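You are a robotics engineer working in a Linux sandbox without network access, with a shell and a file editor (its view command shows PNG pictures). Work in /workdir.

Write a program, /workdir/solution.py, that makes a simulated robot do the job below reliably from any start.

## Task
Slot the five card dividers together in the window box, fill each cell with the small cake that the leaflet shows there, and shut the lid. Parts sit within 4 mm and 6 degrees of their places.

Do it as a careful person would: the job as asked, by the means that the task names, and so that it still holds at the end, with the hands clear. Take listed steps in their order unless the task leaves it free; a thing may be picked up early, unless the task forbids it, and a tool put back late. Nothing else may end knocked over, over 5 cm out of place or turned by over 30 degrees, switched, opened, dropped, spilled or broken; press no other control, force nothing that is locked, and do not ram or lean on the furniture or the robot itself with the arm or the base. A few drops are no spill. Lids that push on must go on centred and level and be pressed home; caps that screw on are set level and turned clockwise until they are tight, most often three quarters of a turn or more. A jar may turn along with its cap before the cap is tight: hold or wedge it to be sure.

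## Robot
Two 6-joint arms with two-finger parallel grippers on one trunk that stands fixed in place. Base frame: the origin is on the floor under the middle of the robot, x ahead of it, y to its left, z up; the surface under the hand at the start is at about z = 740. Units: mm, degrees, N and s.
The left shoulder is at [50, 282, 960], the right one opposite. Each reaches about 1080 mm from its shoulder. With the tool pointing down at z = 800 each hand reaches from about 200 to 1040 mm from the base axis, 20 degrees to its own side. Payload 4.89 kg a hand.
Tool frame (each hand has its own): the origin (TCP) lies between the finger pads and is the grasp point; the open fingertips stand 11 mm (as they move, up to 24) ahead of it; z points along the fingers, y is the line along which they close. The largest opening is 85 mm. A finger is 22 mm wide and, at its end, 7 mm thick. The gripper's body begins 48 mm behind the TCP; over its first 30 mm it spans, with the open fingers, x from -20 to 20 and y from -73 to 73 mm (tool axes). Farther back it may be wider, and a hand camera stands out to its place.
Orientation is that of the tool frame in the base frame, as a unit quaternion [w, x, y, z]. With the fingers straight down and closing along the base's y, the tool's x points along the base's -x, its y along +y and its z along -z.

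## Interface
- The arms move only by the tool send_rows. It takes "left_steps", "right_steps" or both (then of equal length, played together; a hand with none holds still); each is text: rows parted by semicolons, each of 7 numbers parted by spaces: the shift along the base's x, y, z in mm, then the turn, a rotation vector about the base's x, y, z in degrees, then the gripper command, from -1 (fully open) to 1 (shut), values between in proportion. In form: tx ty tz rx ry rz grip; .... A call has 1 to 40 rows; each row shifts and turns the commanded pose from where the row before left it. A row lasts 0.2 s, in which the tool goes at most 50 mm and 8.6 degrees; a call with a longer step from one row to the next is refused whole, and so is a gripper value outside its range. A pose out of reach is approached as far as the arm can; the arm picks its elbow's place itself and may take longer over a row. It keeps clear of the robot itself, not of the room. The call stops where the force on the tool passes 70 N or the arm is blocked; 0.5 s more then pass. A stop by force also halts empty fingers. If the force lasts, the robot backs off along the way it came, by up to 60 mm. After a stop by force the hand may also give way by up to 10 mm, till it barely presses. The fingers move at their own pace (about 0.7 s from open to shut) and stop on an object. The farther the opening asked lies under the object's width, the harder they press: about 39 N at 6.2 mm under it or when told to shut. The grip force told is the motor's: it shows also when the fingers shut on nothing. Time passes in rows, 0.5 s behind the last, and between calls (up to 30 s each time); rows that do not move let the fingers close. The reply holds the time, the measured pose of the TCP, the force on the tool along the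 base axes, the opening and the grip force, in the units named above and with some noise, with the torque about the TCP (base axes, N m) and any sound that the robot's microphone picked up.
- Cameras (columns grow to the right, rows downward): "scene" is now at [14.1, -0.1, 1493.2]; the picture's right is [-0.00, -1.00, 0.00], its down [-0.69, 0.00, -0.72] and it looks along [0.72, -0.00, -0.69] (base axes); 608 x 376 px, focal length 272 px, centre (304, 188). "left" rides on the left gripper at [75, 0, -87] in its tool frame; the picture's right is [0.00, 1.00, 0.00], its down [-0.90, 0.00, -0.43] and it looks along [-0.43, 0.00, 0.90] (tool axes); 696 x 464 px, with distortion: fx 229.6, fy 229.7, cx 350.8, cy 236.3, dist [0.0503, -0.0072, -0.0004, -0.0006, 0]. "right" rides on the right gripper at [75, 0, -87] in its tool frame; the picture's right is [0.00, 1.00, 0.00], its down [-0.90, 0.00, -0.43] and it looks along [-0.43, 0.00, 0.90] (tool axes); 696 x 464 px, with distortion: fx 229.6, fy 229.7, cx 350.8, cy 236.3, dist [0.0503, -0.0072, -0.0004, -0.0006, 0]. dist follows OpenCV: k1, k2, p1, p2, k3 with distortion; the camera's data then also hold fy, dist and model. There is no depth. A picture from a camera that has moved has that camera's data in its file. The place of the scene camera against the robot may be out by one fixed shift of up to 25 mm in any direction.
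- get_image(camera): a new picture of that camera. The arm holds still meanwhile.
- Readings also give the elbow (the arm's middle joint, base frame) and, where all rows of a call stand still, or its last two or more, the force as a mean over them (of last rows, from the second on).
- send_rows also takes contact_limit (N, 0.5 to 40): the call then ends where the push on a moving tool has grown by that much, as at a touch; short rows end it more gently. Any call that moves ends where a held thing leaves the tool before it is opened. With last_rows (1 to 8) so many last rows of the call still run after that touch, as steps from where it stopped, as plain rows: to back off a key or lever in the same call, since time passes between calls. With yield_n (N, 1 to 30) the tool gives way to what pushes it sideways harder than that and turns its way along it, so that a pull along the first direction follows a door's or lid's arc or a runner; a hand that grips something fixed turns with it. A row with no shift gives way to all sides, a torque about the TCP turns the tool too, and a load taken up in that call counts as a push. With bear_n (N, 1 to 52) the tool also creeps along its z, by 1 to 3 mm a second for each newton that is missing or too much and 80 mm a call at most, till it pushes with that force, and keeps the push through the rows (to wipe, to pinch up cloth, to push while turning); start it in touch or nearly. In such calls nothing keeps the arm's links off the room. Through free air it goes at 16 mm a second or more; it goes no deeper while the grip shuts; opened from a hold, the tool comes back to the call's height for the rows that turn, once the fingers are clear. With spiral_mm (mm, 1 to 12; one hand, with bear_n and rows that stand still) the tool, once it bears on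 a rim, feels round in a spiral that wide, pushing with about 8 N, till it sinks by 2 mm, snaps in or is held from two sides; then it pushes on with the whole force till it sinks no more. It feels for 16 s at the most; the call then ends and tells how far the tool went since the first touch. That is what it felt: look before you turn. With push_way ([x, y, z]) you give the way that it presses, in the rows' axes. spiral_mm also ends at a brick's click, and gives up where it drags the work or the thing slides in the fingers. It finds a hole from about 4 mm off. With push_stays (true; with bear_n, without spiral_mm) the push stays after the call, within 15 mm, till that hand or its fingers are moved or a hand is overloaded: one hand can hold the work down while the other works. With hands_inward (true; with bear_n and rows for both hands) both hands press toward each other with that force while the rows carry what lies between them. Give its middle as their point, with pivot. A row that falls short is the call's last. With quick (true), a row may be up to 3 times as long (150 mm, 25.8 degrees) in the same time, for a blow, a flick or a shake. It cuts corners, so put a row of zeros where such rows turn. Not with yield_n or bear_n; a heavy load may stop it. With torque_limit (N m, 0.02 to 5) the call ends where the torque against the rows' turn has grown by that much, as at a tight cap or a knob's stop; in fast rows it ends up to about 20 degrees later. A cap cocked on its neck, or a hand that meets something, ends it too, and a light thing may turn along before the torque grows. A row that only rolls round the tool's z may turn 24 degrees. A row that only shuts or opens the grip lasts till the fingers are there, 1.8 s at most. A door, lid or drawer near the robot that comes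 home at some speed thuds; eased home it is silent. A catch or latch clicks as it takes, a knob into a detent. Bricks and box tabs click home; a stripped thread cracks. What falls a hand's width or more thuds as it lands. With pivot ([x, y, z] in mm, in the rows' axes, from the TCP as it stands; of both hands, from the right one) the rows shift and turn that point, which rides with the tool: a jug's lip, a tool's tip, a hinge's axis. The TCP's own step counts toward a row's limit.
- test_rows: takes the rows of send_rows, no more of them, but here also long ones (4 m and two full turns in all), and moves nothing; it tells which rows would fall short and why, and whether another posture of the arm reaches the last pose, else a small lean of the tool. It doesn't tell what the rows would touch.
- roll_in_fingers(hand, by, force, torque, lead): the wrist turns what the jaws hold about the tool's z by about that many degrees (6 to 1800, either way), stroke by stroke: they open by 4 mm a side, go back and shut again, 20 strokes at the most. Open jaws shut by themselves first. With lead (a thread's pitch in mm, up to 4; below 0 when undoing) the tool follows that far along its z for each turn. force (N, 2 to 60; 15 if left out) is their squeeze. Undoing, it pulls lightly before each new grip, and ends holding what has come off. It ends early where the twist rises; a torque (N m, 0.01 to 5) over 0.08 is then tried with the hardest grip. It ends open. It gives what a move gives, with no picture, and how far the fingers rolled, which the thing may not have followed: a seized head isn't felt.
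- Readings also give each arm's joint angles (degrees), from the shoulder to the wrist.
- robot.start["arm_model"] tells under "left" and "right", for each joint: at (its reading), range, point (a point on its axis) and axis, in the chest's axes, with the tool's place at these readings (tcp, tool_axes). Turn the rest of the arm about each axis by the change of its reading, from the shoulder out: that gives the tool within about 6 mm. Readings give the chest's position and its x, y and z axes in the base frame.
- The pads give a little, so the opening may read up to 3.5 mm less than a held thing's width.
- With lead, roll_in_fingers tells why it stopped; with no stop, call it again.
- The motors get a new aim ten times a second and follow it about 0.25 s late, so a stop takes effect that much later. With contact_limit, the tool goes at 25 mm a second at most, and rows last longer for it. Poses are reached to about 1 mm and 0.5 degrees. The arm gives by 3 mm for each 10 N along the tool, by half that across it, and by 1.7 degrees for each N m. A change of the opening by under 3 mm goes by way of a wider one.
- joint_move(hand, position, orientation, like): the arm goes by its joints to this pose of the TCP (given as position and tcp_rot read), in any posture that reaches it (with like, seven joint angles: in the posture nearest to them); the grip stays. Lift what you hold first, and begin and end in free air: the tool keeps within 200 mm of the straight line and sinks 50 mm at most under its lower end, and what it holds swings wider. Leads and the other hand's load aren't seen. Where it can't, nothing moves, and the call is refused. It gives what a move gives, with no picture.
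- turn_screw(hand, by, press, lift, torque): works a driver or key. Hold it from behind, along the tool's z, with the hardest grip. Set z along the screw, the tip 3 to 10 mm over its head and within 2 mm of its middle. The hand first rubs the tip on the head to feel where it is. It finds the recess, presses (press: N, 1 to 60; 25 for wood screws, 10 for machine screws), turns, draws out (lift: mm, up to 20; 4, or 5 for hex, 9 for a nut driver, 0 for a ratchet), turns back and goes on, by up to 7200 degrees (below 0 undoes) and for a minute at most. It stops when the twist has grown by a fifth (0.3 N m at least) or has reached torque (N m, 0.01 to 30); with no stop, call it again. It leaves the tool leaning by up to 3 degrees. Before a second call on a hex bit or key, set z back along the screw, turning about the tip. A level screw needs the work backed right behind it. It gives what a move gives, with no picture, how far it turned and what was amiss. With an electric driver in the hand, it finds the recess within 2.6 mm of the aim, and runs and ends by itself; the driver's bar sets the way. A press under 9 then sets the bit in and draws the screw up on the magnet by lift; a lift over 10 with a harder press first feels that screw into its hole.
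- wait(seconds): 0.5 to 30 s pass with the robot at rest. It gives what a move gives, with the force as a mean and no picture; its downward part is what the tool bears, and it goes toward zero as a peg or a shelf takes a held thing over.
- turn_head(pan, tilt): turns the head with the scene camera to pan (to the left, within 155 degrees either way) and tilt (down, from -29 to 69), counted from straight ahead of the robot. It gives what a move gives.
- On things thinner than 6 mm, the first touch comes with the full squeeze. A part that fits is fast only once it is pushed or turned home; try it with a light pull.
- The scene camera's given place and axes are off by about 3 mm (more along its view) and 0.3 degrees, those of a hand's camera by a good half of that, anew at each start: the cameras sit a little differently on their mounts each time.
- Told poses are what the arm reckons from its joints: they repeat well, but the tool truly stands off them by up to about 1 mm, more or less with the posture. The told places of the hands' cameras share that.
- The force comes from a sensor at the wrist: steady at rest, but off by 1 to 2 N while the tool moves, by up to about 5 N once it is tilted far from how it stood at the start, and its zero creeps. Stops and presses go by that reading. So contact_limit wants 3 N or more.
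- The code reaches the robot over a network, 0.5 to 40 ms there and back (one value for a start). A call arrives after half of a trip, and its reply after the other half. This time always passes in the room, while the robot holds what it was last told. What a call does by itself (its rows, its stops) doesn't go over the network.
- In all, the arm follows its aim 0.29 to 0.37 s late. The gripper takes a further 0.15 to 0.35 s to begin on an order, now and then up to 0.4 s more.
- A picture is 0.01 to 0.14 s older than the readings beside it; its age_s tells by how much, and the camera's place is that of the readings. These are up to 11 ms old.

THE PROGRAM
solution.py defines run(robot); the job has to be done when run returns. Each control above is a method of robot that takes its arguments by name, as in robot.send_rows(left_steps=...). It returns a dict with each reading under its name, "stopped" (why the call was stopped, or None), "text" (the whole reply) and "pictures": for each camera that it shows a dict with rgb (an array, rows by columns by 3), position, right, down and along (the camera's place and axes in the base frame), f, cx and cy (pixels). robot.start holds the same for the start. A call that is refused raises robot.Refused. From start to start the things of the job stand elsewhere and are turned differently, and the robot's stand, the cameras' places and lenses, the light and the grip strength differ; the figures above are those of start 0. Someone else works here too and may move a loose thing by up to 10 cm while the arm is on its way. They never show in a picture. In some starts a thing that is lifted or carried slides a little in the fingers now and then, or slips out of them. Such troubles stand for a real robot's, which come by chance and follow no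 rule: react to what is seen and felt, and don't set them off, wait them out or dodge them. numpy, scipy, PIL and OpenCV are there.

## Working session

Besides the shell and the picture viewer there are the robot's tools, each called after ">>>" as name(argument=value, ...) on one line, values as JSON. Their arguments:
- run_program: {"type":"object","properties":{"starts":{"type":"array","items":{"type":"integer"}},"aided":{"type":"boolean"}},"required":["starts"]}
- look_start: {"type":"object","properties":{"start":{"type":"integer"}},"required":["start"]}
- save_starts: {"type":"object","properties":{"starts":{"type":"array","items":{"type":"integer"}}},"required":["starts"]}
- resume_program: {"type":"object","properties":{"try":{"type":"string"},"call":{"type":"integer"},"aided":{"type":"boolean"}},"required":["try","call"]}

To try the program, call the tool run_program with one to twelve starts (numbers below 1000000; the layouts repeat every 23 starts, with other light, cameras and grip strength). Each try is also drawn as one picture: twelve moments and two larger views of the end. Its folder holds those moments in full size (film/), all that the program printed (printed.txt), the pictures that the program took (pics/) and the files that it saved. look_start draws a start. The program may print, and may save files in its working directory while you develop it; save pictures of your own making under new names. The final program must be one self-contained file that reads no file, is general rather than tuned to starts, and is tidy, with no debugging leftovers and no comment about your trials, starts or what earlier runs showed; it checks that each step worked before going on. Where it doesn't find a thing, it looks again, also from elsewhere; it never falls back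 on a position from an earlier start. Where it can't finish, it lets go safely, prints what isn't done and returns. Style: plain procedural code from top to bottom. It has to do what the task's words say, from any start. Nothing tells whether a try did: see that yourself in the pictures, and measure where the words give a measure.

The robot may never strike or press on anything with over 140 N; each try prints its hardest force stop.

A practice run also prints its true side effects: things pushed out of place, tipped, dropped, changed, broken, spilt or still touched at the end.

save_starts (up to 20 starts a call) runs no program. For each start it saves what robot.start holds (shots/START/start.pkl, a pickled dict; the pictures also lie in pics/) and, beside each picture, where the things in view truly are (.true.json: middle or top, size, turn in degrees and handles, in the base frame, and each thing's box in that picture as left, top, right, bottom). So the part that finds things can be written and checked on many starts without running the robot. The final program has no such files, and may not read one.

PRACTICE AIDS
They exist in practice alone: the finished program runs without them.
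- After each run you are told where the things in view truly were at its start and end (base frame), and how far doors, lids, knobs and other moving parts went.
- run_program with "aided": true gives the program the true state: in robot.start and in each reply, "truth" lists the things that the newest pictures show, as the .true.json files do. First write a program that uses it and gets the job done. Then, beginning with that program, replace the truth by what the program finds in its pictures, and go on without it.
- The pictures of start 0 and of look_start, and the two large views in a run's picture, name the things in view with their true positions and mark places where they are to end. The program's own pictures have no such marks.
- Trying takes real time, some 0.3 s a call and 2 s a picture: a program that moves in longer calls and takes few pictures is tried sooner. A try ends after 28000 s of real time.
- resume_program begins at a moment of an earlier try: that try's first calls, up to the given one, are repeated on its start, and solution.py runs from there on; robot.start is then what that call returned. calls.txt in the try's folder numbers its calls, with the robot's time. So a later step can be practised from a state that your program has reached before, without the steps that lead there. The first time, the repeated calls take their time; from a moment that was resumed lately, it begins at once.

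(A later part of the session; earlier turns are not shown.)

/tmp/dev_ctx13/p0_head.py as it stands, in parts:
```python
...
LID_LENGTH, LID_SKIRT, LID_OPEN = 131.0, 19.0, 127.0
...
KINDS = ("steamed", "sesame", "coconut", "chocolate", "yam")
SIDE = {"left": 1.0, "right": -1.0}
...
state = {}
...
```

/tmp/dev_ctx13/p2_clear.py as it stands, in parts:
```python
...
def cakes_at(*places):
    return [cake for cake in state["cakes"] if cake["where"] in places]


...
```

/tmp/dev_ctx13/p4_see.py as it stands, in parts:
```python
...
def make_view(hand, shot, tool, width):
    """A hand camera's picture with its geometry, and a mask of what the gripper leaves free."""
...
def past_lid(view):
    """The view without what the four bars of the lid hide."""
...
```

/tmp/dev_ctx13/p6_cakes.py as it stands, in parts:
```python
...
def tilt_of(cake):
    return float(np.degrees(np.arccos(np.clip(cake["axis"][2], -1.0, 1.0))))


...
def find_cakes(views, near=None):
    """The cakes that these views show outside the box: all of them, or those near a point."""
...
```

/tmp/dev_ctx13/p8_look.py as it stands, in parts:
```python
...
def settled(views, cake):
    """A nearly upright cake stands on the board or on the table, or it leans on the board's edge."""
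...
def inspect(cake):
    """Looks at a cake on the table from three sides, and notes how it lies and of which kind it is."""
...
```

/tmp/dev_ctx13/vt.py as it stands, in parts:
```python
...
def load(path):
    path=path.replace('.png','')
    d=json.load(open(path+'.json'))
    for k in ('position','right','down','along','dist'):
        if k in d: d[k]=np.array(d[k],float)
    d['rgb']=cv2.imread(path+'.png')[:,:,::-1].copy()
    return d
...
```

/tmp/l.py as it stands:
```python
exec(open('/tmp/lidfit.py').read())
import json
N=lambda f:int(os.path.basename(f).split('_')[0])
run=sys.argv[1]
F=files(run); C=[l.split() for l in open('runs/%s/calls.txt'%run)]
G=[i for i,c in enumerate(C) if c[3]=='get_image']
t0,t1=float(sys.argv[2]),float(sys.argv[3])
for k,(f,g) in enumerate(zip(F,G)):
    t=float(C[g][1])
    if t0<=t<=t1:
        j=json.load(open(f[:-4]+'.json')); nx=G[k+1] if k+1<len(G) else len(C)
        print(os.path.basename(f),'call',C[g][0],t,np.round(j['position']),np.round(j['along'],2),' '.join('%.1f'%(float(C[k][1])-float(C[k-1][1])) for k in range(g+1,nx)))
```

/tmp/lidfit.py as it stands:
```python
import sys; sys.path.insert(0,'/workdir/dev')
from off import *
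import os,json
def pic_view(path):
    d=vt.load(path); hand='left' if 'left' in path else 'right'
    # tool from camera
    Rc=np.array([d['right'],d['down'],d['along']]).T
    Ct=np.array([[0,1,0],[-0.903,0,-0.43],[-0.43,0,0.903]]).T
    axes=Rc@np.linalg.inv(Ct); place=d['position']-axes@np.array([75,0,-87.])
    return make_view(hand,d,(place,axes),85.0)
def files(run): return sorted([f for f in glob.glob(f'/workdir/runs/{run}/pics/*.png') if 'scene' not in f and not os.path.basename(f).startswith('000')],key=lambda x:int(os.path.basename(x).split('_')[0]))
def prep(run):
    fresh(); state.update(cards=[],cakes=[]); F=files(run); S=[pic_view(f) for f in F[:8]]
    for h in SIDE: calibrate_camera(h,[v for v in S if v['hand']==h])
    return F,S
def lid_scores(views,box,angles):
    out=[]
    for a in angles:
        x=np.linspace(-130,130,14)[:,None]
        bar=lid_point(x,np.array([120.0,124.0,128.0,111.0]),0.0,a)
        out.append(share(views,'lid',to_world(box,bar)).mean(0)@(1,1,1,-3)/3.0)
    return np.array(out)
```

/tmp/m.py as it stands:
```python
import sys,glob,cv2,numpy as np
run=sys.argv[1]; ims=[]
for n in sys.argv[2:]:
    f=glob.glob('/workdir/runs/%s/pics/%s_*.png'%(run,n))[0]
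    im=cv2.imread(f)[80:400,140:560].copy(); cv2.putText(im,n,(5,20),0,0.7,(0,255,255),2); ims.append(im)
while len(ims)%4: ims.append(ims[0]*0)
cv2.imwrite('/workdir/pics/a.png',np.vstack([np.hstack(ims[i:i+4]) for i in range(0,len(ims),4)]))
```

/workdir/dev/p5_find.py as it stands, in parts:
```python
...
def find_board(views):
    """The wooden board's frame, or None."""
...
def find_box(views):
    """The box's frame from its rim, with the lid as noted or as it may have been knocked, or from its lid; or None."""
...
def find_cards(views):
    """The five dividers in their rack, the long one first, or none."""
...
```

```bash
cd /workdir && cat dev/p3_move.py; sed -n 1,200p dev/p2_clear.py
```

```text
# ---------------------------------------------------------------- moving

CARRY_GRID, CARRY_MARGIN, CARRY_LEVELS = 20.0, 14.0, np.arange(860.0, 1001.0, 20.0)


def measured(hand):
    """The TCP's place and axes as last read."""
    reading = state["reading"]
    w, x, y, z = reading[hand + "_tcp_rot"]
    return np.array(reading[hand + "_position"], float), Rotation.from_quat([x, y, z, w]).as_matrix()


def take_measured_pose(hand):
    """Notes where the tool stands as the pose from which it goes on, with the yaw that the wrist is wound to."""
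    place, axes = measured(hand)
    yaw = np.degrees(np.arctan2(-axes[0, 1], axes[1, 1]))
    pose = np.array([*place, yaw, np.degrees(np.arctan2(axes[:, 2] @ heading(yaw), -axes[2, 2]))])
    pose[3] -= 360.0 * round(arm_shape(hand, pose)["roll"][0] / 360.0)
    state["pose"][hand] = pose


def begin(robot):
    state.clear()
    state.update(robot=robot, reading=robot.start, pose={}, width={}, load={}, held={}, mount={}, white={},
                 lid=LID_OPEN, cards=[], cakes=[], kinds=[], missed=[])
    for hand in SIDE:
        state["width"][hand] = 85.0
        state["load"][hand] = state["held"][hand] = None
        state["mount"][hand] = np.zeros(3)
        take_measured_pose(hand)


def send(hand, steps, **options):
    """Plays rows of shifts and turns with the hand's opening. Returns why the robot stopped short, or None."""
    command = float(np.clip(1.0 - state["width"][hand] / 42.5, -1.0, 1.0))
    rows = "; ".join(" ".join("%.4f" % value for value in (*step, command)) for step in steps)
    state["reading"] = state["robot"].send_rows(**{hand + "_steps": rows}, **options)
    return state["reading"]["stopped"]


def rest(hand):
    """Lets a moment pass and reads the hand anew. Returns why the robot stopped short, or None."""
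    return send(hand, np.zeros((1, 6)))


def grip_force(hand):
    return state["reading"][hand + "_grip_force"]


def opening(hand):
    return state["reading"][hand + "_gripper_width"]


def holds(hand):
    """Whether the fingers feel a thing. A cake is held so gently that it takes several readings to tell."""
    excess = min(grip_force(hand), 0.8) - 0.22
    for _ in range(8):
        if abs(excess) > 0.7:
            break
        rest(hand)
        excess += min(grip_force(hand), 0.8) - 0.22
    return excess > 0.0 and opening(hand) > 1.2


def play_rows(hand, poses, **options):
    """One row for each of up to 40 poses. Returns why the robot stopped short, or None."""
    (place, axes), steps = measured(hand), []
    for pose in poses:
        steps.append([*(pose[:3] - place), *Rotation.from_matrix(tool_axes(pose) @ axes.T).as_rotvec(degrees=True)])
        place, axes = pose[:3], tool_axes(pose)
    stop = send(hand, steps, **options)
    state["pose"][hand] = np.array(poses[-1], float)
    if np.linalg.norm(measured(hand)[0] - place) > 7.0 or np.linalg.norm(measured(hand)[1] - axes) > 0.04:
        stop = stop or "it fell short"
    if stop:
        take_measured_pose(hand)
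    return stop


def play(hand, poses, **options):
    """Goes through the poses, and on after an alarm of a lost load that is still felt. Returns why it did not."""
    poses, alarms = np.asarray(poses, float), 0
    while len(poses):
        stop = play_rows(hand, poses[:40], **options)
        if not stop:
            poses = poses[40:]
        elif "left the tool" in stop and alarms < 4 and holds(hand):
            away = np.linalg.norm((poses[:40] - state["pose"][hand]) * (1, 1, 1, 6, 6), axis=1)
            poses, alarms = poses[away.argmin():], alarms + 1
        else:
            return stop
    return None


def glide(hand, waypoints, step=40.0, turn=6.5):
    """Goes through the waypoints on straight lines; a stop on the way is trouble."""
    poses = between([state["pose"][hand], *waypoints], step, turn)[1:]
    stop = play(hand, poses)
    if stop:
        raise Trouble("the %s hand was stopped: %s" % (hand, stop))


def feel(hand, goal, limit, step=2.0):
    """Creeps to the goal or to a touch. Tells whether it touched."""
    return play(hand, between([state["pose"][hand], goal], step, 1.0)[1:], contact_limit=limit) is not None


def set_opening(hand, width):
    """Moves the fingers and waits till they rest."""
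    calm, needed = 0, 2 if width < state["width"][hand] else 1
    state["width"][hand] = width
    for _ in range(8):
        stop = rest(hand)
        calm = calm + 1 if not stop and (abs(opening(hand) - width) < 1.6 or grip_force(hand) > 0.6) else 0
        if calm == needed:
            break


def within_reach(hand, pose, spare=15.0):
    """The pose, drawn toward the shoulder as far as the arm needs."""
    pose = np.array(pose, float)
    inward = np.array([SHOULDER_X, SIDE[hand] * SHOULDER_Y]) - pose[:2]
    for _ in range(4):
        pose[:2] += inward / np.linalg.norm(inward) * max(0.0, spare - arm_shape(hand, pose)["spare"][0]) * 1.15
    return pose


def near_edge(places):
    """How far places lie within the strip from which a dropped cake could roll over the table's front edge."""
    return np.maximum(state["board"][0] - 70.0 - places[..., 0], 0.0)


def carrying_cost(places):
    """Things are best carried low, and as little as can be over the box, its lid or the table's front edge."""
    over_box = outside(to_frame(state["box"], places)[:, :2], (-BOX_X, -BOX_Y), (BOX_X, 130.0)) < 22.0
    return (1.0 + 8.0 * over_box + 0.075 * near_edge(places)) * (1.0 + (places[:, 2] - CARRY_LEVELS[0]) / 40.0)


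def cheapest_chain(places, costs, first, last):
    """The places in a grid, each a neighbour of the one before, that lead from first to last at the least cost."""
    pairs = spatial.KDTree(places).query_pairs(1.8 * CARRY_GRID, output_type="ndarray")
    lengths = np.linalg.norm(places[pairs[:, 0]] - places[pairs[:, 1]], axis=1)
    graph = sparse.csr_matrix((lengths * costs[pairs].mean(1), pairs.T), shape=(len(places),) * 2)
    before, chain = sparse.csgraph.dijkstra(graph, False, last, return_predecessors=True)[1], [first]
    while chain[-1] != last:
        chain.append(before[chain[-1]])
    return chain


def carrying_route(hand, start, goal, width, blocks, load, ends):
    """Waypoints for a loaded hand, which turns in the first part of its way; ends is the room at start and goal."""
    axes = np.arange(600.0, 1021.0, CARRY_GRID), np.arange(-560.0, 561.0, CARRY_GRID), CARRY_LEVELS
    places = combinations(*axes)
    gone, left = (np.linalg.norm(places[:, :2] - end[:2], axis=1) for end in (start, goal))
    part = np.clip(1.4 * gone / (gone + left + 1.0), 0.0, 1.0)[:, None]
    poses = np.column_stack([places, start[3:] + part * (goal[3:] - start[3:])])
    room, near = np.full(len(poses), -1e3), gone + left < gone[left.argmin()] + 500.0
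    for level in CARRY_LEVELS:
        rows = np.flatnonzero(near & (places[:, 2] == level) & reachable(hand, poses, 8.0))
        room[rows] = clearance(hand, poses[rows], width, blocks, load) if len(rows) else 0.0
    lack = np.minimum(CARRY_MARGIN, np.minimum(ends[0] + 0.2 * gone, ends[1] + 0.2 * left)) - room
    costs = carrying_cost(places) + 20.0 * np.clip(lack, 0.0, 50.0)
    first, last = (np.argmin(np.linalg.norm((places - end[:3]) * (1.0, 1.0, 0.2), axis=1) + np.clip(lack, 0.0, 50.0))
                   for end in (start, goal))
    way, field = poses[cheapest_chain(places, costs, first, last)], costs.reshape([len(axis) for axis in axes])

    def cost_along(waypoints):
        line = between(waypoints * (1, 1, 1, 0, 0), 5.0)[:, :3]
        values = ndimage.map_coordinates(field, (line - places[0]).T / CARRY_GRID, order=1, mode="nearest")
        return np.linalg.norm(np.diff(line, axis=0), axis=1) @ (values[1:] + values[:-1])

    kept = [0]
    while kept[-1] < len(way) - 1:
        kept.append(next(later for later in range(len(way) - 1, kept[-1], -1)
                         if cost_along(way[[kept[-1], later]]) <= 1.03 * cost_along(way[kept[-1]:later + 1])))
    return [*way[kept], goal]


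def plan_route(hand, start, goal, width, blocks, load=None):
    """Waypoints from start to goal through free air, as low as is safe; None if there are none."""
    ends, wanted = clearance(hand, [start, goal], width, blocks, load), 24.0 if load is None else CARRY_MARGIN - 4.0

    def spare(waypoints, first, last):
        """The room to spare over a margin that grows from what the two ends have."""
        poses = between(waypoints, 15.0, 6.0)
        if not reachable(hand, poses[1:], 3.0).all():
            return -1e3
        way = np.append(0.0, np.cumsum(np.linalg.norm(np.diff(poses * [1, 1, 1, 2, 2], axis=0), axis=1)))
        room = clearance(hand, poses, width, blocks, load)
        margin = np.minimum(wanted, np.minimum(first + 0.2 * way, last + 0.2 * (way[-1] - way)))
        return np.min(room - margin) if room.min() > min(5.0, ends.min() - 1.0) else -1e3

    def way_up(pose, room, height):
        rise = max(0.0, height - pose[2])
        tops = [raised(pose, rise), backed(pose, rise / max(0.5, np.cos(np.radians(pose[4]))))]
        tops += [tops[0] + [*(20.0 + 0.4 * rise) * heading(yaw), 0, 0] for yaw in range(0, 360, 45)]
        return best_of([within_reach(hand, top) for top in tops], lambda top: spare([pose, top], room, 24.0))[0]

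    def routes():
        if load is not None and np.linalg.norm(goal[:2] - start[:2]) > 50.0 and max(start[2], goal[2]) < 1000.0:
            yield carrying_route(hand, start, goal, width, blocks, load, ends)
        yield [goal]
        for height in (830, 860, 890, 930, 970, 1010, 1060, 1120):
            up, down = way_up(start, ends[0], height), way_up(goal, ends[1], height)
            yield [up, down, goal]
            yield [up, *(within_reach(hand, [*via[:4], 0.0], 40.0) for via in (up, down)), down, goal]

    route, left = best_of(routes(), lambda route: spare([start, *route], *ends))
    return route if left > -1e3 else None


def best_of(choices, spare):
    """The first choice with next to no lack of room, else the one that lacks least; and its room to spare."""
    best = (None, -1e9)
    for choice in choices:
        best = max(best, (choice, spare(choice)), key=lambda pair: pair[1])
        if best[1] > -2.5:
            break
    return best


def rest_pose(hand):
    return np.array([330.0, SIDE[hand] * 400.0, 1140.0, 0.0, 0.0])


def travel(hand, goal, width=None, skip=(), alone=True):
    """Goes to the goal round all known things, with the other hand out of the way."""
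    other = OTHER[hand]
    if alone and np.linalg.norm(state["pose"][other] - rest_pose(other)) > 20.0:
        travel(other, rest_pose(other), alone=False)
    start, goal = state["pose"][hand], np.asarray(goal, float)
    widest = state["width"][hand] if width is None else max(width, state["width"][hand])
    route = plan_route(hand, start, goal, widest, obstacles(skip), state["load"][hand])
    if route is None:
        raise Trouble("the %s hand finds no way to %s" % (hand, np.round(goal)))
    if width is not None:
        state["width"][hand] = width
    poses, corner = [], start
    for via in route:
        if np.linalg.norm(via - corner) > 0.01:
            poses += [*between([corner, via], 40.0, 6.8)[1:], via]
        corner = via
    stop = play(hand, poses or [goal])
    if stop:
        raise Trouble("the %s hand was stopped: %s" % (hand, stop))
    if np.linalg.norm(measured(hand)[0] - goal[:3]) > 1.5:
        glide(hand, [goal, goal])


# ---------------------------------------------------------------- clearance

def tip_lead(width):
    """How far the fingertips stand ahead of the TCP at this opening."""
    return np.sqrt(57.0 ** 2 - (width / 2 - 6.0) ** 2) - 33.0


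def hand_balls(width):
    """The hand as balls (x, y, z, radius) in the tool frame."""
    tip, half, balls = tip_lead(width), width / 2, []
    for side in (-1, 1):
        for x in (-7.7, 0.0, 7.7):
            balls += [(x, side * (half + 3.2), tip - back, 3.5) for back in (3.2, 10, 18, 26, 34)]
        for x in (-2.5, 2.5):
            balls += [(x, side * (half + 6), tip - back, 6) for back in (11, 20, 29, 37)]
        for x in (-6.0, 6.0):
            balls += [(x, side * (half + 18), tip - 54, 14), (x, side * (0.5 * half + 36), tip / 2 - 64, 15)]
        balls += [(0, side * 52, -80, 21), (0, side * 22, -69, 21)]
    balls += [(0, 0, z, 42) for z in (-110, -145, -180)] + [(-42, 0, -105, 24), (48, 0, -115, 22)]
    balls += [(88, y, z, 24) for y in (-10, 10) for z in (-82, -116)]
    return np.array(balls, float)


def block(frame, middle, half, lean=0.0):
    """An obstacle: a cuboid given in a level frame and leaned about that frame's x."""
    axes = turn_z(frame[2]) @ Rotation.from_euler("x", -lean, degrees=True).as_matrix()
    return to_world(frame, middle), axes, np.array(half, float)


def lid_point(x, along, above, angle):
    """A point of the lid in the box frame: so far from the hinge along the lid and so far outside its top."""
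    x, along, above, c, s = np.broadcast_arrays(x, along, above, np.cos(np.radians(angle)), np.sin(np.radians(angle)))
    return np.stack([x, BOX_Y - along * c + above * s, RIM_Z + 1.0 + along * s + above * c], -1)


def lid_blocks(box, angle):
    middle, side = LID_LENGTH / 2, LID_SKIRT / 2
    return [block(box, lid_point(0, middle, 0, angle), (BOX_X + 4, middle, 2), angle),
            block(box, lid_point(0, LID_LENGTH - 1, 1 - side, angle), (BOX_X + 4, 2, side + 1), angle),
            block(box, lid_point(BOX_X + 2, middle, 1 - side, angle), (2, middle, side + 1), angle),
            block(box, lid_point(-BOX_X - 2, middle, 1 - side, angle), (2, middle, side + 1), angle)]


def wall_blocks(box):
    return [block(box, middle, half) for side in (-1, 1) for middle, half in (
        ((0, side * (BOX_Y - WALL / 2), RIM_Z - 23), (BOX_X, WALL / 2, 23)),
        ((side * (BOX_X - WALL / 2), 0, RIM_Z - 23), (WALL / 2, BOX_Y, 23)))]


def seat(card, box):
    """The frame of a card that sits in the box."""
    return np.array([*to_world(box, (card["slot"], 0, 0))[:2], box[2] + (90.0 if card["length"] == SHORT_CARD else 0)])


def cakes_at(*places):
    return [cake for cake in state["cakes"] if cake["where"] in places]


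def cards_at(*places):
    return [card for card in state["cards"] if card["where"] in places]


def cake_blocks(cake, half):
    return [block((*cake["middle"][:2], yaw), (0, 0, cake["middle"][2]), (half, half, half + 2)) for yaw in (0.0, 45.0)]


def box_blocks():
    """The walls of the box and the cards in it."""
    return wall_blocks(state["box"]) + [block(seat(card, state["box"]) + card["off"], (0, 0, FLOOR_Z + 14),
                                              (card["length"] / 2, 1.5, 14)) for card in cards_at("box")]


def room_blocks():
    """The robot's own base, the leaflet and the wall behind the table, and the wall on its left with the door's lever.

    The table stands in that corner, so the walls are reckoned from the board, and kept wide of until it is found.
    """
    corner = (*state["board"][:2], 0.0) if "board" in state else (780.0, -80.0, 0.0)
    return [block(np.zeros(3), (0, 0, 480), (320, 600, 480)), block(corner, (665, 0, 900), (300, 900, 400)),
            block(corner, (-200, 875, 1000), (900, 200, 700)), block(corner, (-300, 660, 1045), (85, 58, 30))]


def obstacles(skip=(), box=None):
    """All that is known to stand on the table, but for the things in skip ("box", "lid", "table" or records)."""
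    def kept(thing):
        return not any(thing is other or (isinstance(thing, str) and thing == other) for other in skip)

    blocks = []
    box = state.get("box") if box is None else box
    if kept("table"):
        blocks += room_blocks() + [block(np.zeros(3), (1100, 0, TABLE_Z - 50), (560, 900, 50))]
        if "board" in state:
            blocks.append(block(state["board"], (0, 0, TABLE_Z), (*BOARD_HALF, BOARD_Z - TABLE_Z)))
    if box is not None and kept("box"):
        blocks.append(block(box, (0, 0, RIM_Z - 23), (BOX_X, BOX_Y, 23)))
    if box is not None and kept("lid"):
        blocks += lid_blocks(box, state["lid"])
    for card in state["cards"]:
        if kept(card) and card["where"] in ("rack", "lost"):
            blocks.append(block(card["frame"], (0, 0, BOARD_Z + 14), (card["length"] / 2, 3, 14)))
        if kept("table"):
            blocks.append(block(card["rack"], (0, 0, BOARD_Z + 5), (card["length"] / 2, 8, 5)))
    for cake in filter(kept, cakes_at("table", "astray")):
        blocks += cake_blocks(cake, 19.0)
    return blocks


def gaps(points, radii, blocks):
    """Least distance from balls (rows: poses, columns: balls) to the obstacles, for each row."""
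    least = np.full(points.shape[0], 1e3)
    low, high = points.min((0, 1)) - 110.0, points.max((0, 1)) + 110.0
    for middle, axes, half in blocks:
        extent = abs(axes) @ half
        if np.any(middle + extent < low) or np.any(middle - extent > high):
            continue
        beyond = abs((points - middle) @ axes) - half
        distance = np.linalg.norm(np.maximum(beyond, 0), axis=-1) + np.minimum(beyond.max(-1), 0)
        least = np.minimum(least, (distance - radii).min(1))
    return least


def clearance(hand, poses, width, blocks, load=None):
    """Room between the obstacles and the hand, its load (balls in the tool frame) and the wrist, at each pose."""
    poses = np.atleast_2d(poses)
    balls = hand_balls(width) if load is None else np.vstack([hand_balls(width), load])
    points = poses[:, None, :3] + balls[:, :3] @ tool_axes(poses).transpose(0, 2, 1)
    shape = arm_shape(hand, poses)
    wrist, inner, end, elbow = (shape[name] for name in ("wrist", "inner", "forearm_end", "elbow"))
    arm = np.stack([wrist, 1.25 * wrist - 0.25 * inner, inner, (inner + end) / 2, end,
                    *(end + part * (elbow - end) for part in (0.15, 0.3, 0.5, 1.0))], 1)
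    radii = np.append(balls[:, 3], [62, 50, 66, 50, 66, 54, 50, 50, 70])
    return gaps(np.concatenate([points, arm], 1), radii, blocks)


def room_along(hand, paths, widths, blocks):
    """The least clearance along each path (rows: paths, columns: poses); -1000 where the arm does not reach."""
    paths = np.asarray(paths, float)
    room = np.full(len(paths), -1e3)
    rows = np.flatnonzero(reachable(hand, paths.reshape(-1, 5), 8.0).reshape(paths.shape[:2]).all(1))
    room[rows] = 1e3
    for column, width in enumerate(np.broadcast_to(widths, paths.shape[1])):
        rows = rows[room[rows] > 0.0]
        if len(rows):
            room[rows] = np.minimum(room[rows], clearance(hand, paths[rows, column], width, blocks))
    return room
```

```bash
cd /workdir && cat > /tmp/r271.py <<'E'
exec(open('/tmp/lidfit.py').read())
N=lambda f:int(os.path.basename(f).split('_')[0])
F,S=prep('067_start271'); P={N(f):f for f in F}
state['missed']=[]; state['held']={h:None for h in SIDE}
state['board']=find_board(S); state['box']=find_box(S); state['cards']=find_cards(S)
for c in state['cards']: c['where']='box'
state['box']=np.array([800,79,-93.])
V=lambda *ns:[past_lid(pic_view(P[n])) for n in ns]
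def sh(c): return '%s mid %s axis %s tilt %.0f q %.2f'%(c['kind'],c['middle'],c['axis'],tilt_of(c),c['quality'])
E
cat > /tmp/t.py <<'E'
exec(open('/tmp/r271.py').read())
print(state['board'],[c['rack'] for c in state['cards']])
for ns,near in (((840,843,846),(678,-200,772)),((954,957,960),(660,-200,772)),((792,795,799,802,807,810,813,816),None),((867,870,873,876,880,883,887,890),None),((993,996,999,1002,1006,1009,1012,1015),None)):
    v=V(*ns)
    print(ns)
    for c in find_cakes(v,None if near is None else np.array(near,float)): print('  ',sh(c), '->',sh(settled(v,c)))
E
python3 /tmp/t.py
```

```text
[777.5  81.5   0. ] [array([ 776.81, -108.09,   -0.44]), array([ 701.52, -145.51,   -0.44]), array([ 701.22, -183.51,   -0.44]), array([ 700.93, -221.51,   -0.44]), array([ 700.64, -259.51,   -0.44])]
(840, 843, 846)
   yam mid [ 661.65 -187.62  763.44] axis [ 0.78 -0.56  0.27] tilt 74 q 0.58 -> yam mid [ 661.65 -187.62  763.44] axis [ 0.78 -0.56  0.27] tilt 74 q 0.58
(954, 957, 960)
   yam mid [ 639.82 -194.18  767.64] axis [ 0.95 -0.3   0.14] tilt 82 q 0.58 -> yam mid [ 639.82 -194.18  767.64] axis [ 0.95 -0.3   0.14] tilt 82 q 0.58
(792, 795, 799, 802, 807, 810, 813, 816)
   yam mid [ 678.38 -199.51  773.73] axis [-0.65  0.35 -0.67] tilt 132 q 0.74 -> yam mid [ 678.38 -199.51  773.73] axis [-0.65  0.35 -0.67] tilt 132 q 0.74
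(867, 870, 873, 876, 880, 883, 887, 890)
   yam mid [ 661.13 -200.03  777.88] axis [-0.78  0.13 -0.62] tilt 128 q 0.71 -> yam mid [ 661.13 -200.03  777.88] axis [-0.78  0.13 -0.62] tilt 128 q 0.71
(993, 996, 999, 1002, 1006, 1009, 1012, 1015)
```

```bash
cd /workdir && cat dev/x_log.py | head -70; ls runs/*/data.pkl | wc -l; cat dev/vt.py | head -40
```

```text
# development-only logging (wraps the program's functions)
import sys, json, pickle, time, traceback
np.set_printoptions(suppress=True, precision=1, linewidth=220)
DEV={'truth':{}, 'data':[], 'n':0, 'depth':0, 't0':time.time(), 'last':[]}
def say(*a): print('%4d %5.0f'%(DEV['n'],time.time()-DEV['t0']),' '*DEV['depth'],*a,file=DEV['log'])
def brief(x):
    if isinstance(x,dict) and 'middle' in x: return '<%s %s t%.0f q%.2f %s>'%(x['kind'],x['middle'],tilt_of(x),x.get('quality',0),x['where'])
    if isinstance(x,dict) and 'slot' in x: return '<card %d %s %s>'%(x['slot'],x['frame'],x['where'])
    if isinstance(x,dict): return '<view>'
    if isinstance(x,(list,tuple)): return '['+', '.join(brief(y) for y in x)+']'
    if isinstance(x,np.ndarray) and x.size>8: return 'arr%s'%(x.shape,)
    if isinstance(x,(float,np.floating)): return '%.2f'%x
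    return str(x)
def true_near(p,names=None,r=40):
    T=[t for t in DEV['last'] if (names is None or any(n in t['name'] for n in names)) and np.linalg.norm(np.array(t['centre'][:2])-p[:2])<r]
    return ' '.join('TRUE(%s %s yaw%d t%d)'%(t['name'][:5],np.array(t['centre']),t['yaw'],t['tilt']) for t in T)
def traced(name,result=True,args=True,extra=None):
    f=globals()[name]
    def g(*a,**k):
        if args: say(name,*[brief(x) for x in a])
        DEV['depth']+=1
        try: r=f(*a,**k)
        finally: DEV['depth']-=1
        if result: say('=',name,brief(r),extra(a,r) if extra else '')
        return r
    globals()[name]=g
class Spy:
    def __init__(s,robot): s.robot=robot; s.start=robot.start; s.Refused=robot.Refused
    def send_rows(s,**k):
        DEV['n']+=1; r=s.robot.send_rows(**k); h='left' if 'left_steps' in k else 'right'
        snd=[l for l in r['text'].split('\n') if 'sound' in l.lower() or 'heard' in l.lower()]
        if r['stopped'] or snd or 'contact_limit' in k or np.linalg.norm(r[h+'_contact_force'])>4:
            say('rows',h,np.array(r[h+'_position']),'F',np.array(r[h+'_contact_force']),'w',r[h+'_gripper_width'],'g',r[h+'_grip_force'],'STOP '+r['stopped'] if r['stopped'] else '',*snd)
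        return r
    def get_image(s,camera):
        DEV['n']+=1; r=s.robot.get_image(camera=camera); p=dict(r['pictures'][camera]); p.pop('rgb')
        T=r.get('truth') or []; DEV['last']=T
        DEV['data'].append(dict(n=DEV['n'],tag=[f.name for f in traceback.extract_stack() if f.name not in ('g','look','get_image')][-3:],hand=camera,pose=state['pose'][camera].copy(),meas=measured(camera),width=opening(camera),cam=p,truth=T,
            state=pickle.dumps({k:v for k,v in state.items() if k not in ('robot','reading')})))
        h=state['held'][camera]
        if h is not None:
            place,axes=measured(camera); mid=place+axes@state['load'][camera][:,:3].mean(0)
            T=[t for t in T if np.linalg.norm(t['centre']-mid)<25]
            if T: say('INHAND',T[0]['name'],(T[0]['centre']-mid)@axes,'tilt',T[0]['tilt'])
        return r
for n in ('take_cake','put_cake','shift_cake','lower_cake','fill_cell','drag_box','take_card','lower_card','shut_lid','free_hand','look_round','square_card','press_card','centre_cake','fetch_stray','take_stock','return_card','return_cake'): traced(n,False) if n in globals() else None
for n in ('sink','lid_angle'): traced(n,True,False)
for n in ('plan_shift','plan_card','plan_drag','plan_lid','plan_box'): traced(n,True,False) if n in ('plan_shift','plan_box') else None
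traced('inspect',True,False,lambda a,r:brief(a[0])+true_near(a[0]['middle'],KINDS))
traced('follow_cake',True,False,lambda a,r:brief(a[0])+true_near(a[0]['middle'],KINDS))
traced('note_card',True,False,lambda a,r:'%s %s off %s proud %.1f'%(a[0]['slot'],a[0]['where'],a[0]['off'],a[0]['proud']))
traced('lift_cake',True,False,lambda a,r:'w %.1f g %.1f'%(opening(a[1]),grip_force(a[1])))
traced('note_cakes',True,False,lambda a,r:'\n'+'\n'.join('            '+brief(c) for c in state['cakes']))
traced('read_leaflet',True,False,lambda a,r:' '.join(k[:3] for k in state['kinds']))
_ff=fit_frame
def fit_frame(views,pairs,guess,spread,turn):
    f,q=_ff(views,pairs,guess,spread,turn)
    say('fit_frame',len(views),f,'moved',f-guess,'q%.2f'%q,true_near(f,('box','divider'),12 if len(pairs)<150 else 30) if len(views)==1 else ''); return f,q
_fl=fit_level
def fit_level(views,cake,spread=0.0):
    r=_fl(views,cake,spread)
    if cake['where'] in ('hand','cell'): say('fit_level',brief(r),'moved',r['middle']-cake['middle'],'inbox',to_frame(state['box'],r['middle']),true_near(r['middle'],KINDS,20))
    return r
def verdict(robot):
    T=list(robot.get_image(camera='scene').get('truth') or [])
    b=[t for t in T if t['name']=='window box']
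    if not b: return
    box=np.array([*b[0]['centre'][:2],b[0]['yaw']],float)
    if abs(wrap(state['box'][2]-box[2]))<0.9: box[2]=state['box'][2]
    out=[]
118
import numpy as np, cv2, json
np.set_printoptions(suppress=True, precision=2, linewidth=160)
def load(path):
    path=path.replace('.png','')
    d=json.load(open(path+'.json'))
    for k in ('position','right','down','along','dist'):
        if k in d: d[k]=np.array(d[k],float)
    d['rgb']=cv2.imread(path+'.png')[:,:,::-1].copy()
    return d
def proj(c,P):
    P=np.asarray(P,float)-c['position']
    z=P@c['along']; x=P@c['right']/z; y=P@c['down']/z
    if 'dist' in c:
        k1,k2,p1,p2,k3=c['dist']; r2=x*x+y*y; s=1+r2*(k1+r2*(k2+r2*k3))
        x,y=x*s+2*p1*x*y+p2*(r2+2*x*x),y*s+p1*(r2+2*y*y)+2*p2*x*y
    return np.stack([c['f']*x+c['cx'],c.get('fy',c['f'])*y+c['cy']],-1)
def rect(c,o,u,v,ur,vr,s=4,grid=10,gain=1):
    a=np.arange(ur[0],ur[1],1/s); b=np.arange(vr[0],vr[1],1/s)
    P=np.array(o,float)+a[None,:,None]*np.array(u,float)+b[:,None,None]*np.array(v,float)
    m=proj(c,P).astype(np.float32)
    im=cv2.remap(c['rgb'],m[...,0],m[...,1],cv2.INTER_CUBIC)
    im=np.clip(im*float(gain),0,255).astype(np.uint8)
    if grid:
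        for x in np.arange(np.ceil(ur[0]/grid)*grid,ur[1],grid):
            for y in np.arange(np.ceil(vr[0]/grid)*grid,vr[1],grid):
                cv2.circle(im,(int(round((x-ur[0])*s)),int(round((y-vr[0])*s))),1,(255,0,0) if x==0 or y==0 else (0,255,255),-1)
    return im
def save(im,name='pics/a.png'): cv2.imwrite('/workdir/'+name,np.ascontiguousarray(im[:,:,::-1]))
def stack(ims,cols=1):
    h=max(i.shape[0] for i in ims); w=max(i.shape[1] for i in ims)
    if cols==1:
        return np.vstack([np.pad(i,((0,4),(0,w-i.shape[1]),(0,0))) for i in ims])
    ims=[np.pad(i,((0,h-i.shape[0]+2),(0,w-i.shape[1]+2),(0,0))) for i in ims]
    while len(ims)%cols: ims.append(np.zeros_like(ims[0]))
    return np.vstack([np.hstack(ims[i:i+cols]) for i in range(0,len(ims),cols)])
import pickle,glob,os
def records(run):
    D=pickle.load(open(f'/workdir/runs/{run}/data.pkl','rb'))
    f=sorted([x for x in glob.glob(f'/workdir/runs/{run}/pics/*.png') if not os.path.basename(x).startswith('000_')],key=lambda x:int(os.path.basename(x).split('_')[0]))
    f=[x for x in f if "scene" not in x]
```

```bash
cd /workdir && python3 /tmp/l.py 067_start271 1460 2000 | cut -c1-110 | awk '$8<1050 || 1' | grep -v ' 108[234]\.\]' | grep -v ' 10[26][0-9]\.\]' | head -40; python3 /tmp/m.py 067_start271 1006 1009 1012 1015
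```

```text
1032_left.png call 973 1490.5 [ 679.   92. 1059.] [ 0.25 -0.44 -0.86] 2.8 0.9
1058_left.png call 999 1534.7 [805. 168. 976.] [ 0.18  0.   -0.98] 2.0 1.0
1061_left.png call 1002 1537.7 [799.  78. 976.] [ 0.16  0.09 -0.98] 4.4 1.1 4.3 1.0
1066_right.png call 1007 1548.5 [794. -10. 978.] [ 0.09 -0.16 -0.98] 4.7 4.1 1.0
1070_left.png call 1011 1558.3 [ 798.   80. 1016.] [ 0.16  0.09 -0.98] 2.5 1.0
1074_left.png call 1014 1561.8 [651.  80. 962.] [ 0.77 -0.   -0.64] 3.8 0.9
1077_left.png call 1017 1566.5 [800. 226. 962.] [ 0.   -0.77 -0.64] 7.1 3.5 1.0
1081_right.png call 1021 1578.1 [ 661. -200.  998.] [ 0.18 -0.   -0.98] 2.2 0.9
1084_right.png call 1024 1581.2 [ 519. -200.  948.] [ 0.77 -0.   -0.64] 3.8 0.9
1087_right.png call 1027 1586.0 [660. -59. 946.] [-0.   -0.77 -0.63] 10.0 1.1 1.0
1091_right.png call 1031 1598.1 [ 714. -216.  939.] [-0.43  0.13 -0.89] 1.0 0.9 1.9 6.0 3.1 0.9
1101_left.png call 1041 1614.7 [ 800.  380. 1081.] [ 0.58  0.   -0.81] 2.3 1.0
1163_left.png call 1102 1704.2 [805. 168. 976.] [ 0.18 -0.   -0.98] 1.9 0.9
1166_left.png call 1105 1707.1 [799.  78. 976.] [ 0.16  0.09 -0.98] 4.4 4.3 0.9
1170_right.png call 1109 1716.8 [794. -12. 978.] [ 0.09 -0.16 -0.98] 4.6 4.1 1.0
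1174_left.png call 1113 1726.5 [ 799.   79. 1016.] [ 0.15  0.09 -0.98] 2.6 0.9
1177_left.png call 1116 1730.0 [651.  79. 962.] [ 0.78 -0.   -0.63] 3.8 0.9
1181_left.png call 1119 1734.8 [800. 226. 962.] [-0.   -0.77 -0.64] 4.1 1.0 3.7 0.9
1203_right.png call 1141 1764.9 [ 801. -379. 1085.] [ 0.57  0.   -0.82] 2.3 1.0
1252_left.png call 1189 1838.8 [805. 169. 976.] [ 0.18 -0.   -0.98] 2.0 1.0
1255_left.png call 1192 1841.8 [799.  79. 976.] [ 0.15  0.08 -0.98] 4.4 4.3 0.9
1259_right.png call 1196 1851.5 [794. -11. 978.] [ 0.09 -0.15 -0.98] 4.6 4.1 1.0
1263_left.png call 1200 1861.2 [ 798.   79. 1016.] [ 0.16  0.09 -0.98] 2.5 1.0
1266_left.png call 1203 1864.7 [651.  79. 962.] [ 0.77  0.   -0.64] 3.8 0.9
1269_left.png call 1206 1869.4 [800. 227. 962.] [-0.01 -0.77 -0.63] 6.6 3.6 0.9
1273_right.png call 1210 1880.5 [ 661. -200.  998.] [ 0.18  0.   -0.98] 2.2 1.0
1276_right.png call 1213 1883.7 [ 519. -199.  946.] [ 0.77 -0.   -0.63] 3.7 1.2 0.9
1280_right.png call 1217 1889.5 [660. -57. 946.] [ 0.   -0.77 -0.63] 9.9 1.1 0.9
1284_right.png call 1221 1901.5 [ 637. -194.  956.] [-0.03  0.01 -1.  ] 1.5 1.0
1287_right.png call 1224 1904.0 [ 653. -195.  920.] [-0.02  0.01 -1.  ] 1.4 1.5 1.0 0.9 1.3 4.5 1.3 2.0 1.5 2.
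1300_right.png call 1237 1927.8 [ 709. -395.  983.] [ 0.18 -0.   -0.98] 2.1 1.0
1304_right.png call 1240 1930.9 [ 567. -396.  932.] [ 0.77  0.   -0.64] 3.8 0.9
1307_right.png call 1243 1935.6 [ 707. -254.  932.] [ 0.   -0.77 -0.64] 1.6 3.8
```

```bash
cd /workdir && cp -r dev /tmp/dev_ctx14 && sed -n 40,50p dev/vt.py; cat > /tmp/collect.py <<'E'
import sys; sys.path.insert(0,'/workdir/dev')
from off import *
import os
out=[]
for p in sorted(glob.glob('runs/*/data.pkl')):
    run=p.split('/')[1]
    try: D=pickle.load(open(p,'rb'))
    except Exception as e: continue
    if not D or not isinstance(D,list) or 'state' not in D[0]: continue
    f=sorted([x for x in glob.glob(f'/workdir/runs/{run}/pics/*.png') if not os.path.basename(x).startswith('000_') and 'scene' not in x],key=lambda x:int(os.path.basename(x).split('_')[0]))
    if len(f)<len(D): continue
    i=0
    while i<len(D)-2:
        if all('inspect' in D[j]['tag'] for j in range(i,i+3)):
            d=D[i]; c=d['cam']; 
            s=pickle.loads(d['state'])
            place,axes=d['meas']; tgt=place+axes@(np.array([75.0, 0.0, -87.0])+220*np.array([-0.26, 0.0, 0.966]))
            cakes=[c for c in s['cakes'] if c['where']=='table']
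            T=[t for t in d['truth'] if t['name'].split()[0] in KINDS and np.linalg.norm(np.array(t['centre'])-tgt)<45]
            if T and cakes:
                t=min(T,key=lambda t:np.linalg.norm(np.array(t['centre'])-tgt))
                out.append(dict(run=run,recs=[dict(D[j],file=f[j],truth=None) for j in range(i,i+3)],true=t,tgt=tgt))
            i+=3
        else: i+=1
pickle.dump(out,open('/tmp/inspects.pkl','wb'))
print(len(out)); 
import collections
print(collections.Counter((int(o['true']['tilt']//20*20),int(o['true']['centre'][2]>767)) for o in out))
E
time python3 /tmp/collect.py
```

```text
    f=[x for x in f if "scene" not in x]
    f=f[len(f)-len(D):]
    for d,x in zip(D,f): d['cam']['rgb']=cv2.imread(x)[:,:,::-1].copy(); d['file']=x
    return D
567
Counter({(0, 1): 302, (60, 1): 76, (0, 0): 60, (180, 0): 50, (60, 0): 36, (20, 0): 16, (120, 0): 10, (120, 1): 9, (180, 1): 3, (80, 1): 3, (80, 0): 2})
real	0m1.756s
user	0m1.746s
sys	0m0.137s
```

```bash
cd /workdir && sed -i 's/    if len(f)<len(D): continue/    if len(f)<len(D): continue\n    f=f[len(f)-len(D):]/' /tmp/collect.py && python3 /tmp/collect.py && cat > /tmp/ev.py <<'E'
import sys; sys.path.insert(0,'/workdir/dev')
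from off import *
import off
O=pickle.load(open('/tmp/inspects.pkl','rb'))
def case(o):
    state.clear(); state.update(pickle.loads(o['recs'][0]['state'])); [c.setdefault('rack',c['frame']) for c in state['cards']]
    state.setdefault('lid',LID_OPEN)
    vs=[]
    for d in o['recs']:
        cam=dict(d['cam'],rgb=cv2.imread(d['file'])[:,:,::-1].copy()); vs.append(past_lid(make_view(d['hand'],cam,d['meas'],d['width'])))
    cake=min(cakes_at('table'),key=lambda c:np.linalg.norm(c['middle']-o['tgt']))
    return vs,cake
if __name__=='__main__':
    lo,hi,step,part=map(int,sys.argv[1:5])
    S=[o for o in O if lo<=o['true']['tilt']<=hi][::step][part::2]
    for o in S:
        try: vs,cake=case(o)
        except Exception as e: print('skip',o['run'],repr(e)); continue
        prior=dict(cake); off.views_of=lambda *a:vs
        t0=time.time()
        try: inspect(cake); ok=True
        except Trouble: ok=False
        t=o['true']; err=np.linalg.norm(cake['middle']-t['centre'])
        print(o['run'],o['recs'][0]['n'],t['name'][:5],np.array(t['centre']),'tilt',round(t['tilt']),'| prior %.0f t%.0f'%(np.linalg.norm(prior['middle']-t['centre']),tilt_of(prior)),'| err %.1f t%.0f q%.2f'%(err,tilt_of(cake),cake.get('quality',0)),'%.1fs'%(time.time()-t0),'' if ok and err<5 and abs(tilt_of(cake)-t['tilt'])<20 else 'BAD' if ok else 'LOST',flush=True)
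E
(python3 /tmp/ev.py 80 170 1 0 > /tmp/o0.txt & python3 /tmp/ev.py 80 170 1 1 > /tmp/o1.txt; wait); cat /tmp/o0.txt /tmp/o1.txt
```

```text
567
Counter({(0, 1): 302, (60, 1): 76, (0, 0): 60, (180, 0): 50, (60, 0): 36, (20, 0): 16, (120, 0): 10, (120, 1): 9, (180, 1): 3, (80, 1): 3, (80, 0): 2})Traceback (most recent call last):
  File "/tmp/ev.py", line 21, in <module>
    try: inspect(cake); ok=True
         ~~~~~~~^^^^^^
  File "<string>", line 1819, in inspect
  File "<string>", line 1132, in find_cakes
  File "<string>", line 1115, in fit_spot
  File "<string>", line 999, in fit_colour
  File "<string>", line 950, in screens
  File "<string>", line 223, in box_blocks
KeyError: 'off'
Traceback (most recent call last):
  File "/tmp/ev.py", line 21, in <module>
    try: inspect(cake); ok=True
         ~~~~~~~^^^^^^
  File "<string>", line 1819, in inspect
  File "<string>", line 1132, in find_cakes
  File "<string>", line 1115, in fit_spot
  File "<string>", line 999, in fit_colour
  File "<string>", line 950, in screens
  File "<string>", line 223, in box_blocks
KeyError: 'off'
```

```bash
cd /workdir && sed -i "s/    state.setdefault('lid',LID_OPEN)/    state.setdefault('lid',LID_OPEN); [c.setdefault('off',np.zeros(3)) for c in state['cards']]/" /tmp/ev.py && (OMP_NUM_THREADS=1 python3 /tmp/ev.py 80 170 1 0 > /tmp/o0.txt & OMP_NUM_THREADS=1 python3 /tmp/ev.py 80 170 1 1 > /tmp/o1.txt; wait); cat /tmp/o0.txt /tmp/o1.txt
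```

```text
026_start107 169 choco [1024.  281.  761.] tilt 137 | prior 2 t144 | err 0.6 t138 q0.72 1.3s 
026_start107 197 choco [849. 279. 773.] tilt 136 | prior 1 t139 | err 1.2 t140 q0.68 1.2s 
026_start107 601 yam c [ 727. -515.  761.] tilt 136 | prior 14 t180 | err 14.0 t180 q0.36 0.8s LOST
029_start130 210 choco [1024.  281.  761.] tilt 137 | prior 2 t143 | err 1.8 t136 q0.72 1.2s 
029_start130 245 choco [849. 277. 773.] tilt 136 | prior 1 t138 | err 1.6 t137 q0.73 1.2s 
035_start14 89 choco [917. 429. 761.] tilt 95 | prior 0 t81 | err 0.9 t99 q0.81 1.1s 
035_start5 31 sesam [1014.  470.  761.] tilt 137 | prior 3 t143 | err 1.7 t138 q0.84 1.1s 
037_start168 1220 sesam [722. 152. 776.] tilt 97 | prior 4 t110 | err 3.9 t110 q0.76 0.9s LOST
037_start176 215 choco [1024.  281.  761.] tilt 137 | prior 1 t139 | err 0.7 t136 q0.75 1.2s 
037_start176 248 choco [826. 257. 773.] tilt 136 | prior 1 t140 | err 1.1 t137 q0.73 1.1s 
059_start212 294 sesam [1014.  470.  761.] tilt 137 | prior 4 t147 | err 2.6 t142 q0.80 1.1s 
061_start245 284 choco [847. 299. 773.] tilt 136 | prior 4 t137 | err 0.4 t136 q0.72 1.2s 
026_start107 191 choco [849. 279. 773.] tilt 136 | prior 4 t138 | err 1.1 t139 q0.68 1.2s 
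026_start107 382 sesam [863. -92. 773.] tilt 136 | prior 4 t180 | err 4.7 t132 q0.66 1.1s 
026_start97 221 sesam [1014.  470.  761.] tilt 137 | prior 4 t139 | err 0.7 t136 q0.86 1.2s 
029_start130 235 choco [849. 277. 773.] tilt 136 | prior 4 t136 | err 1.4 t138 q0.73 1.1s 
029_start139 495 cocon [ 807. -310.  761.] tilt 136 | prior 2 t136 | err 2.0 t135 q0.71 1.2s 
035_start17 138 steam [919. 325. 761.] tilt 95 | prior 0 t73 | err 3.0 t89 q0.77 1.0s 
037_start166 331 sesam [1014.  470.  761.] tilt 137 | prior 3 t143 | err 0.8 t139 q0.82 1.0s 
037_start168 1486 sesam [720. 152. 776.] tilt 97 | prior 3 t109 | err 3.5 t109 q0.76 0.7s LOST
037_start176 239 choco [826. 257. 773.] tilt 136 | prior 3 t136 | err 1.5 t140 q0.77 1.0s 
041_start188 819 yam c [ 799. -189.  773.] tilt 95 | prior 7 t110 | err 2.6 t98 q0.81 1.1s 
061_start245 257 choco [1024.  281.  761.] tilt 137 | prior 1 t139 | err 1.3 t137 q0.69 1.1s 
061_start245 293 choco [847. 299. 773.] tilt 136 | prior 0 t136 | err 0.5 t135 q0.71 1.1s 
```

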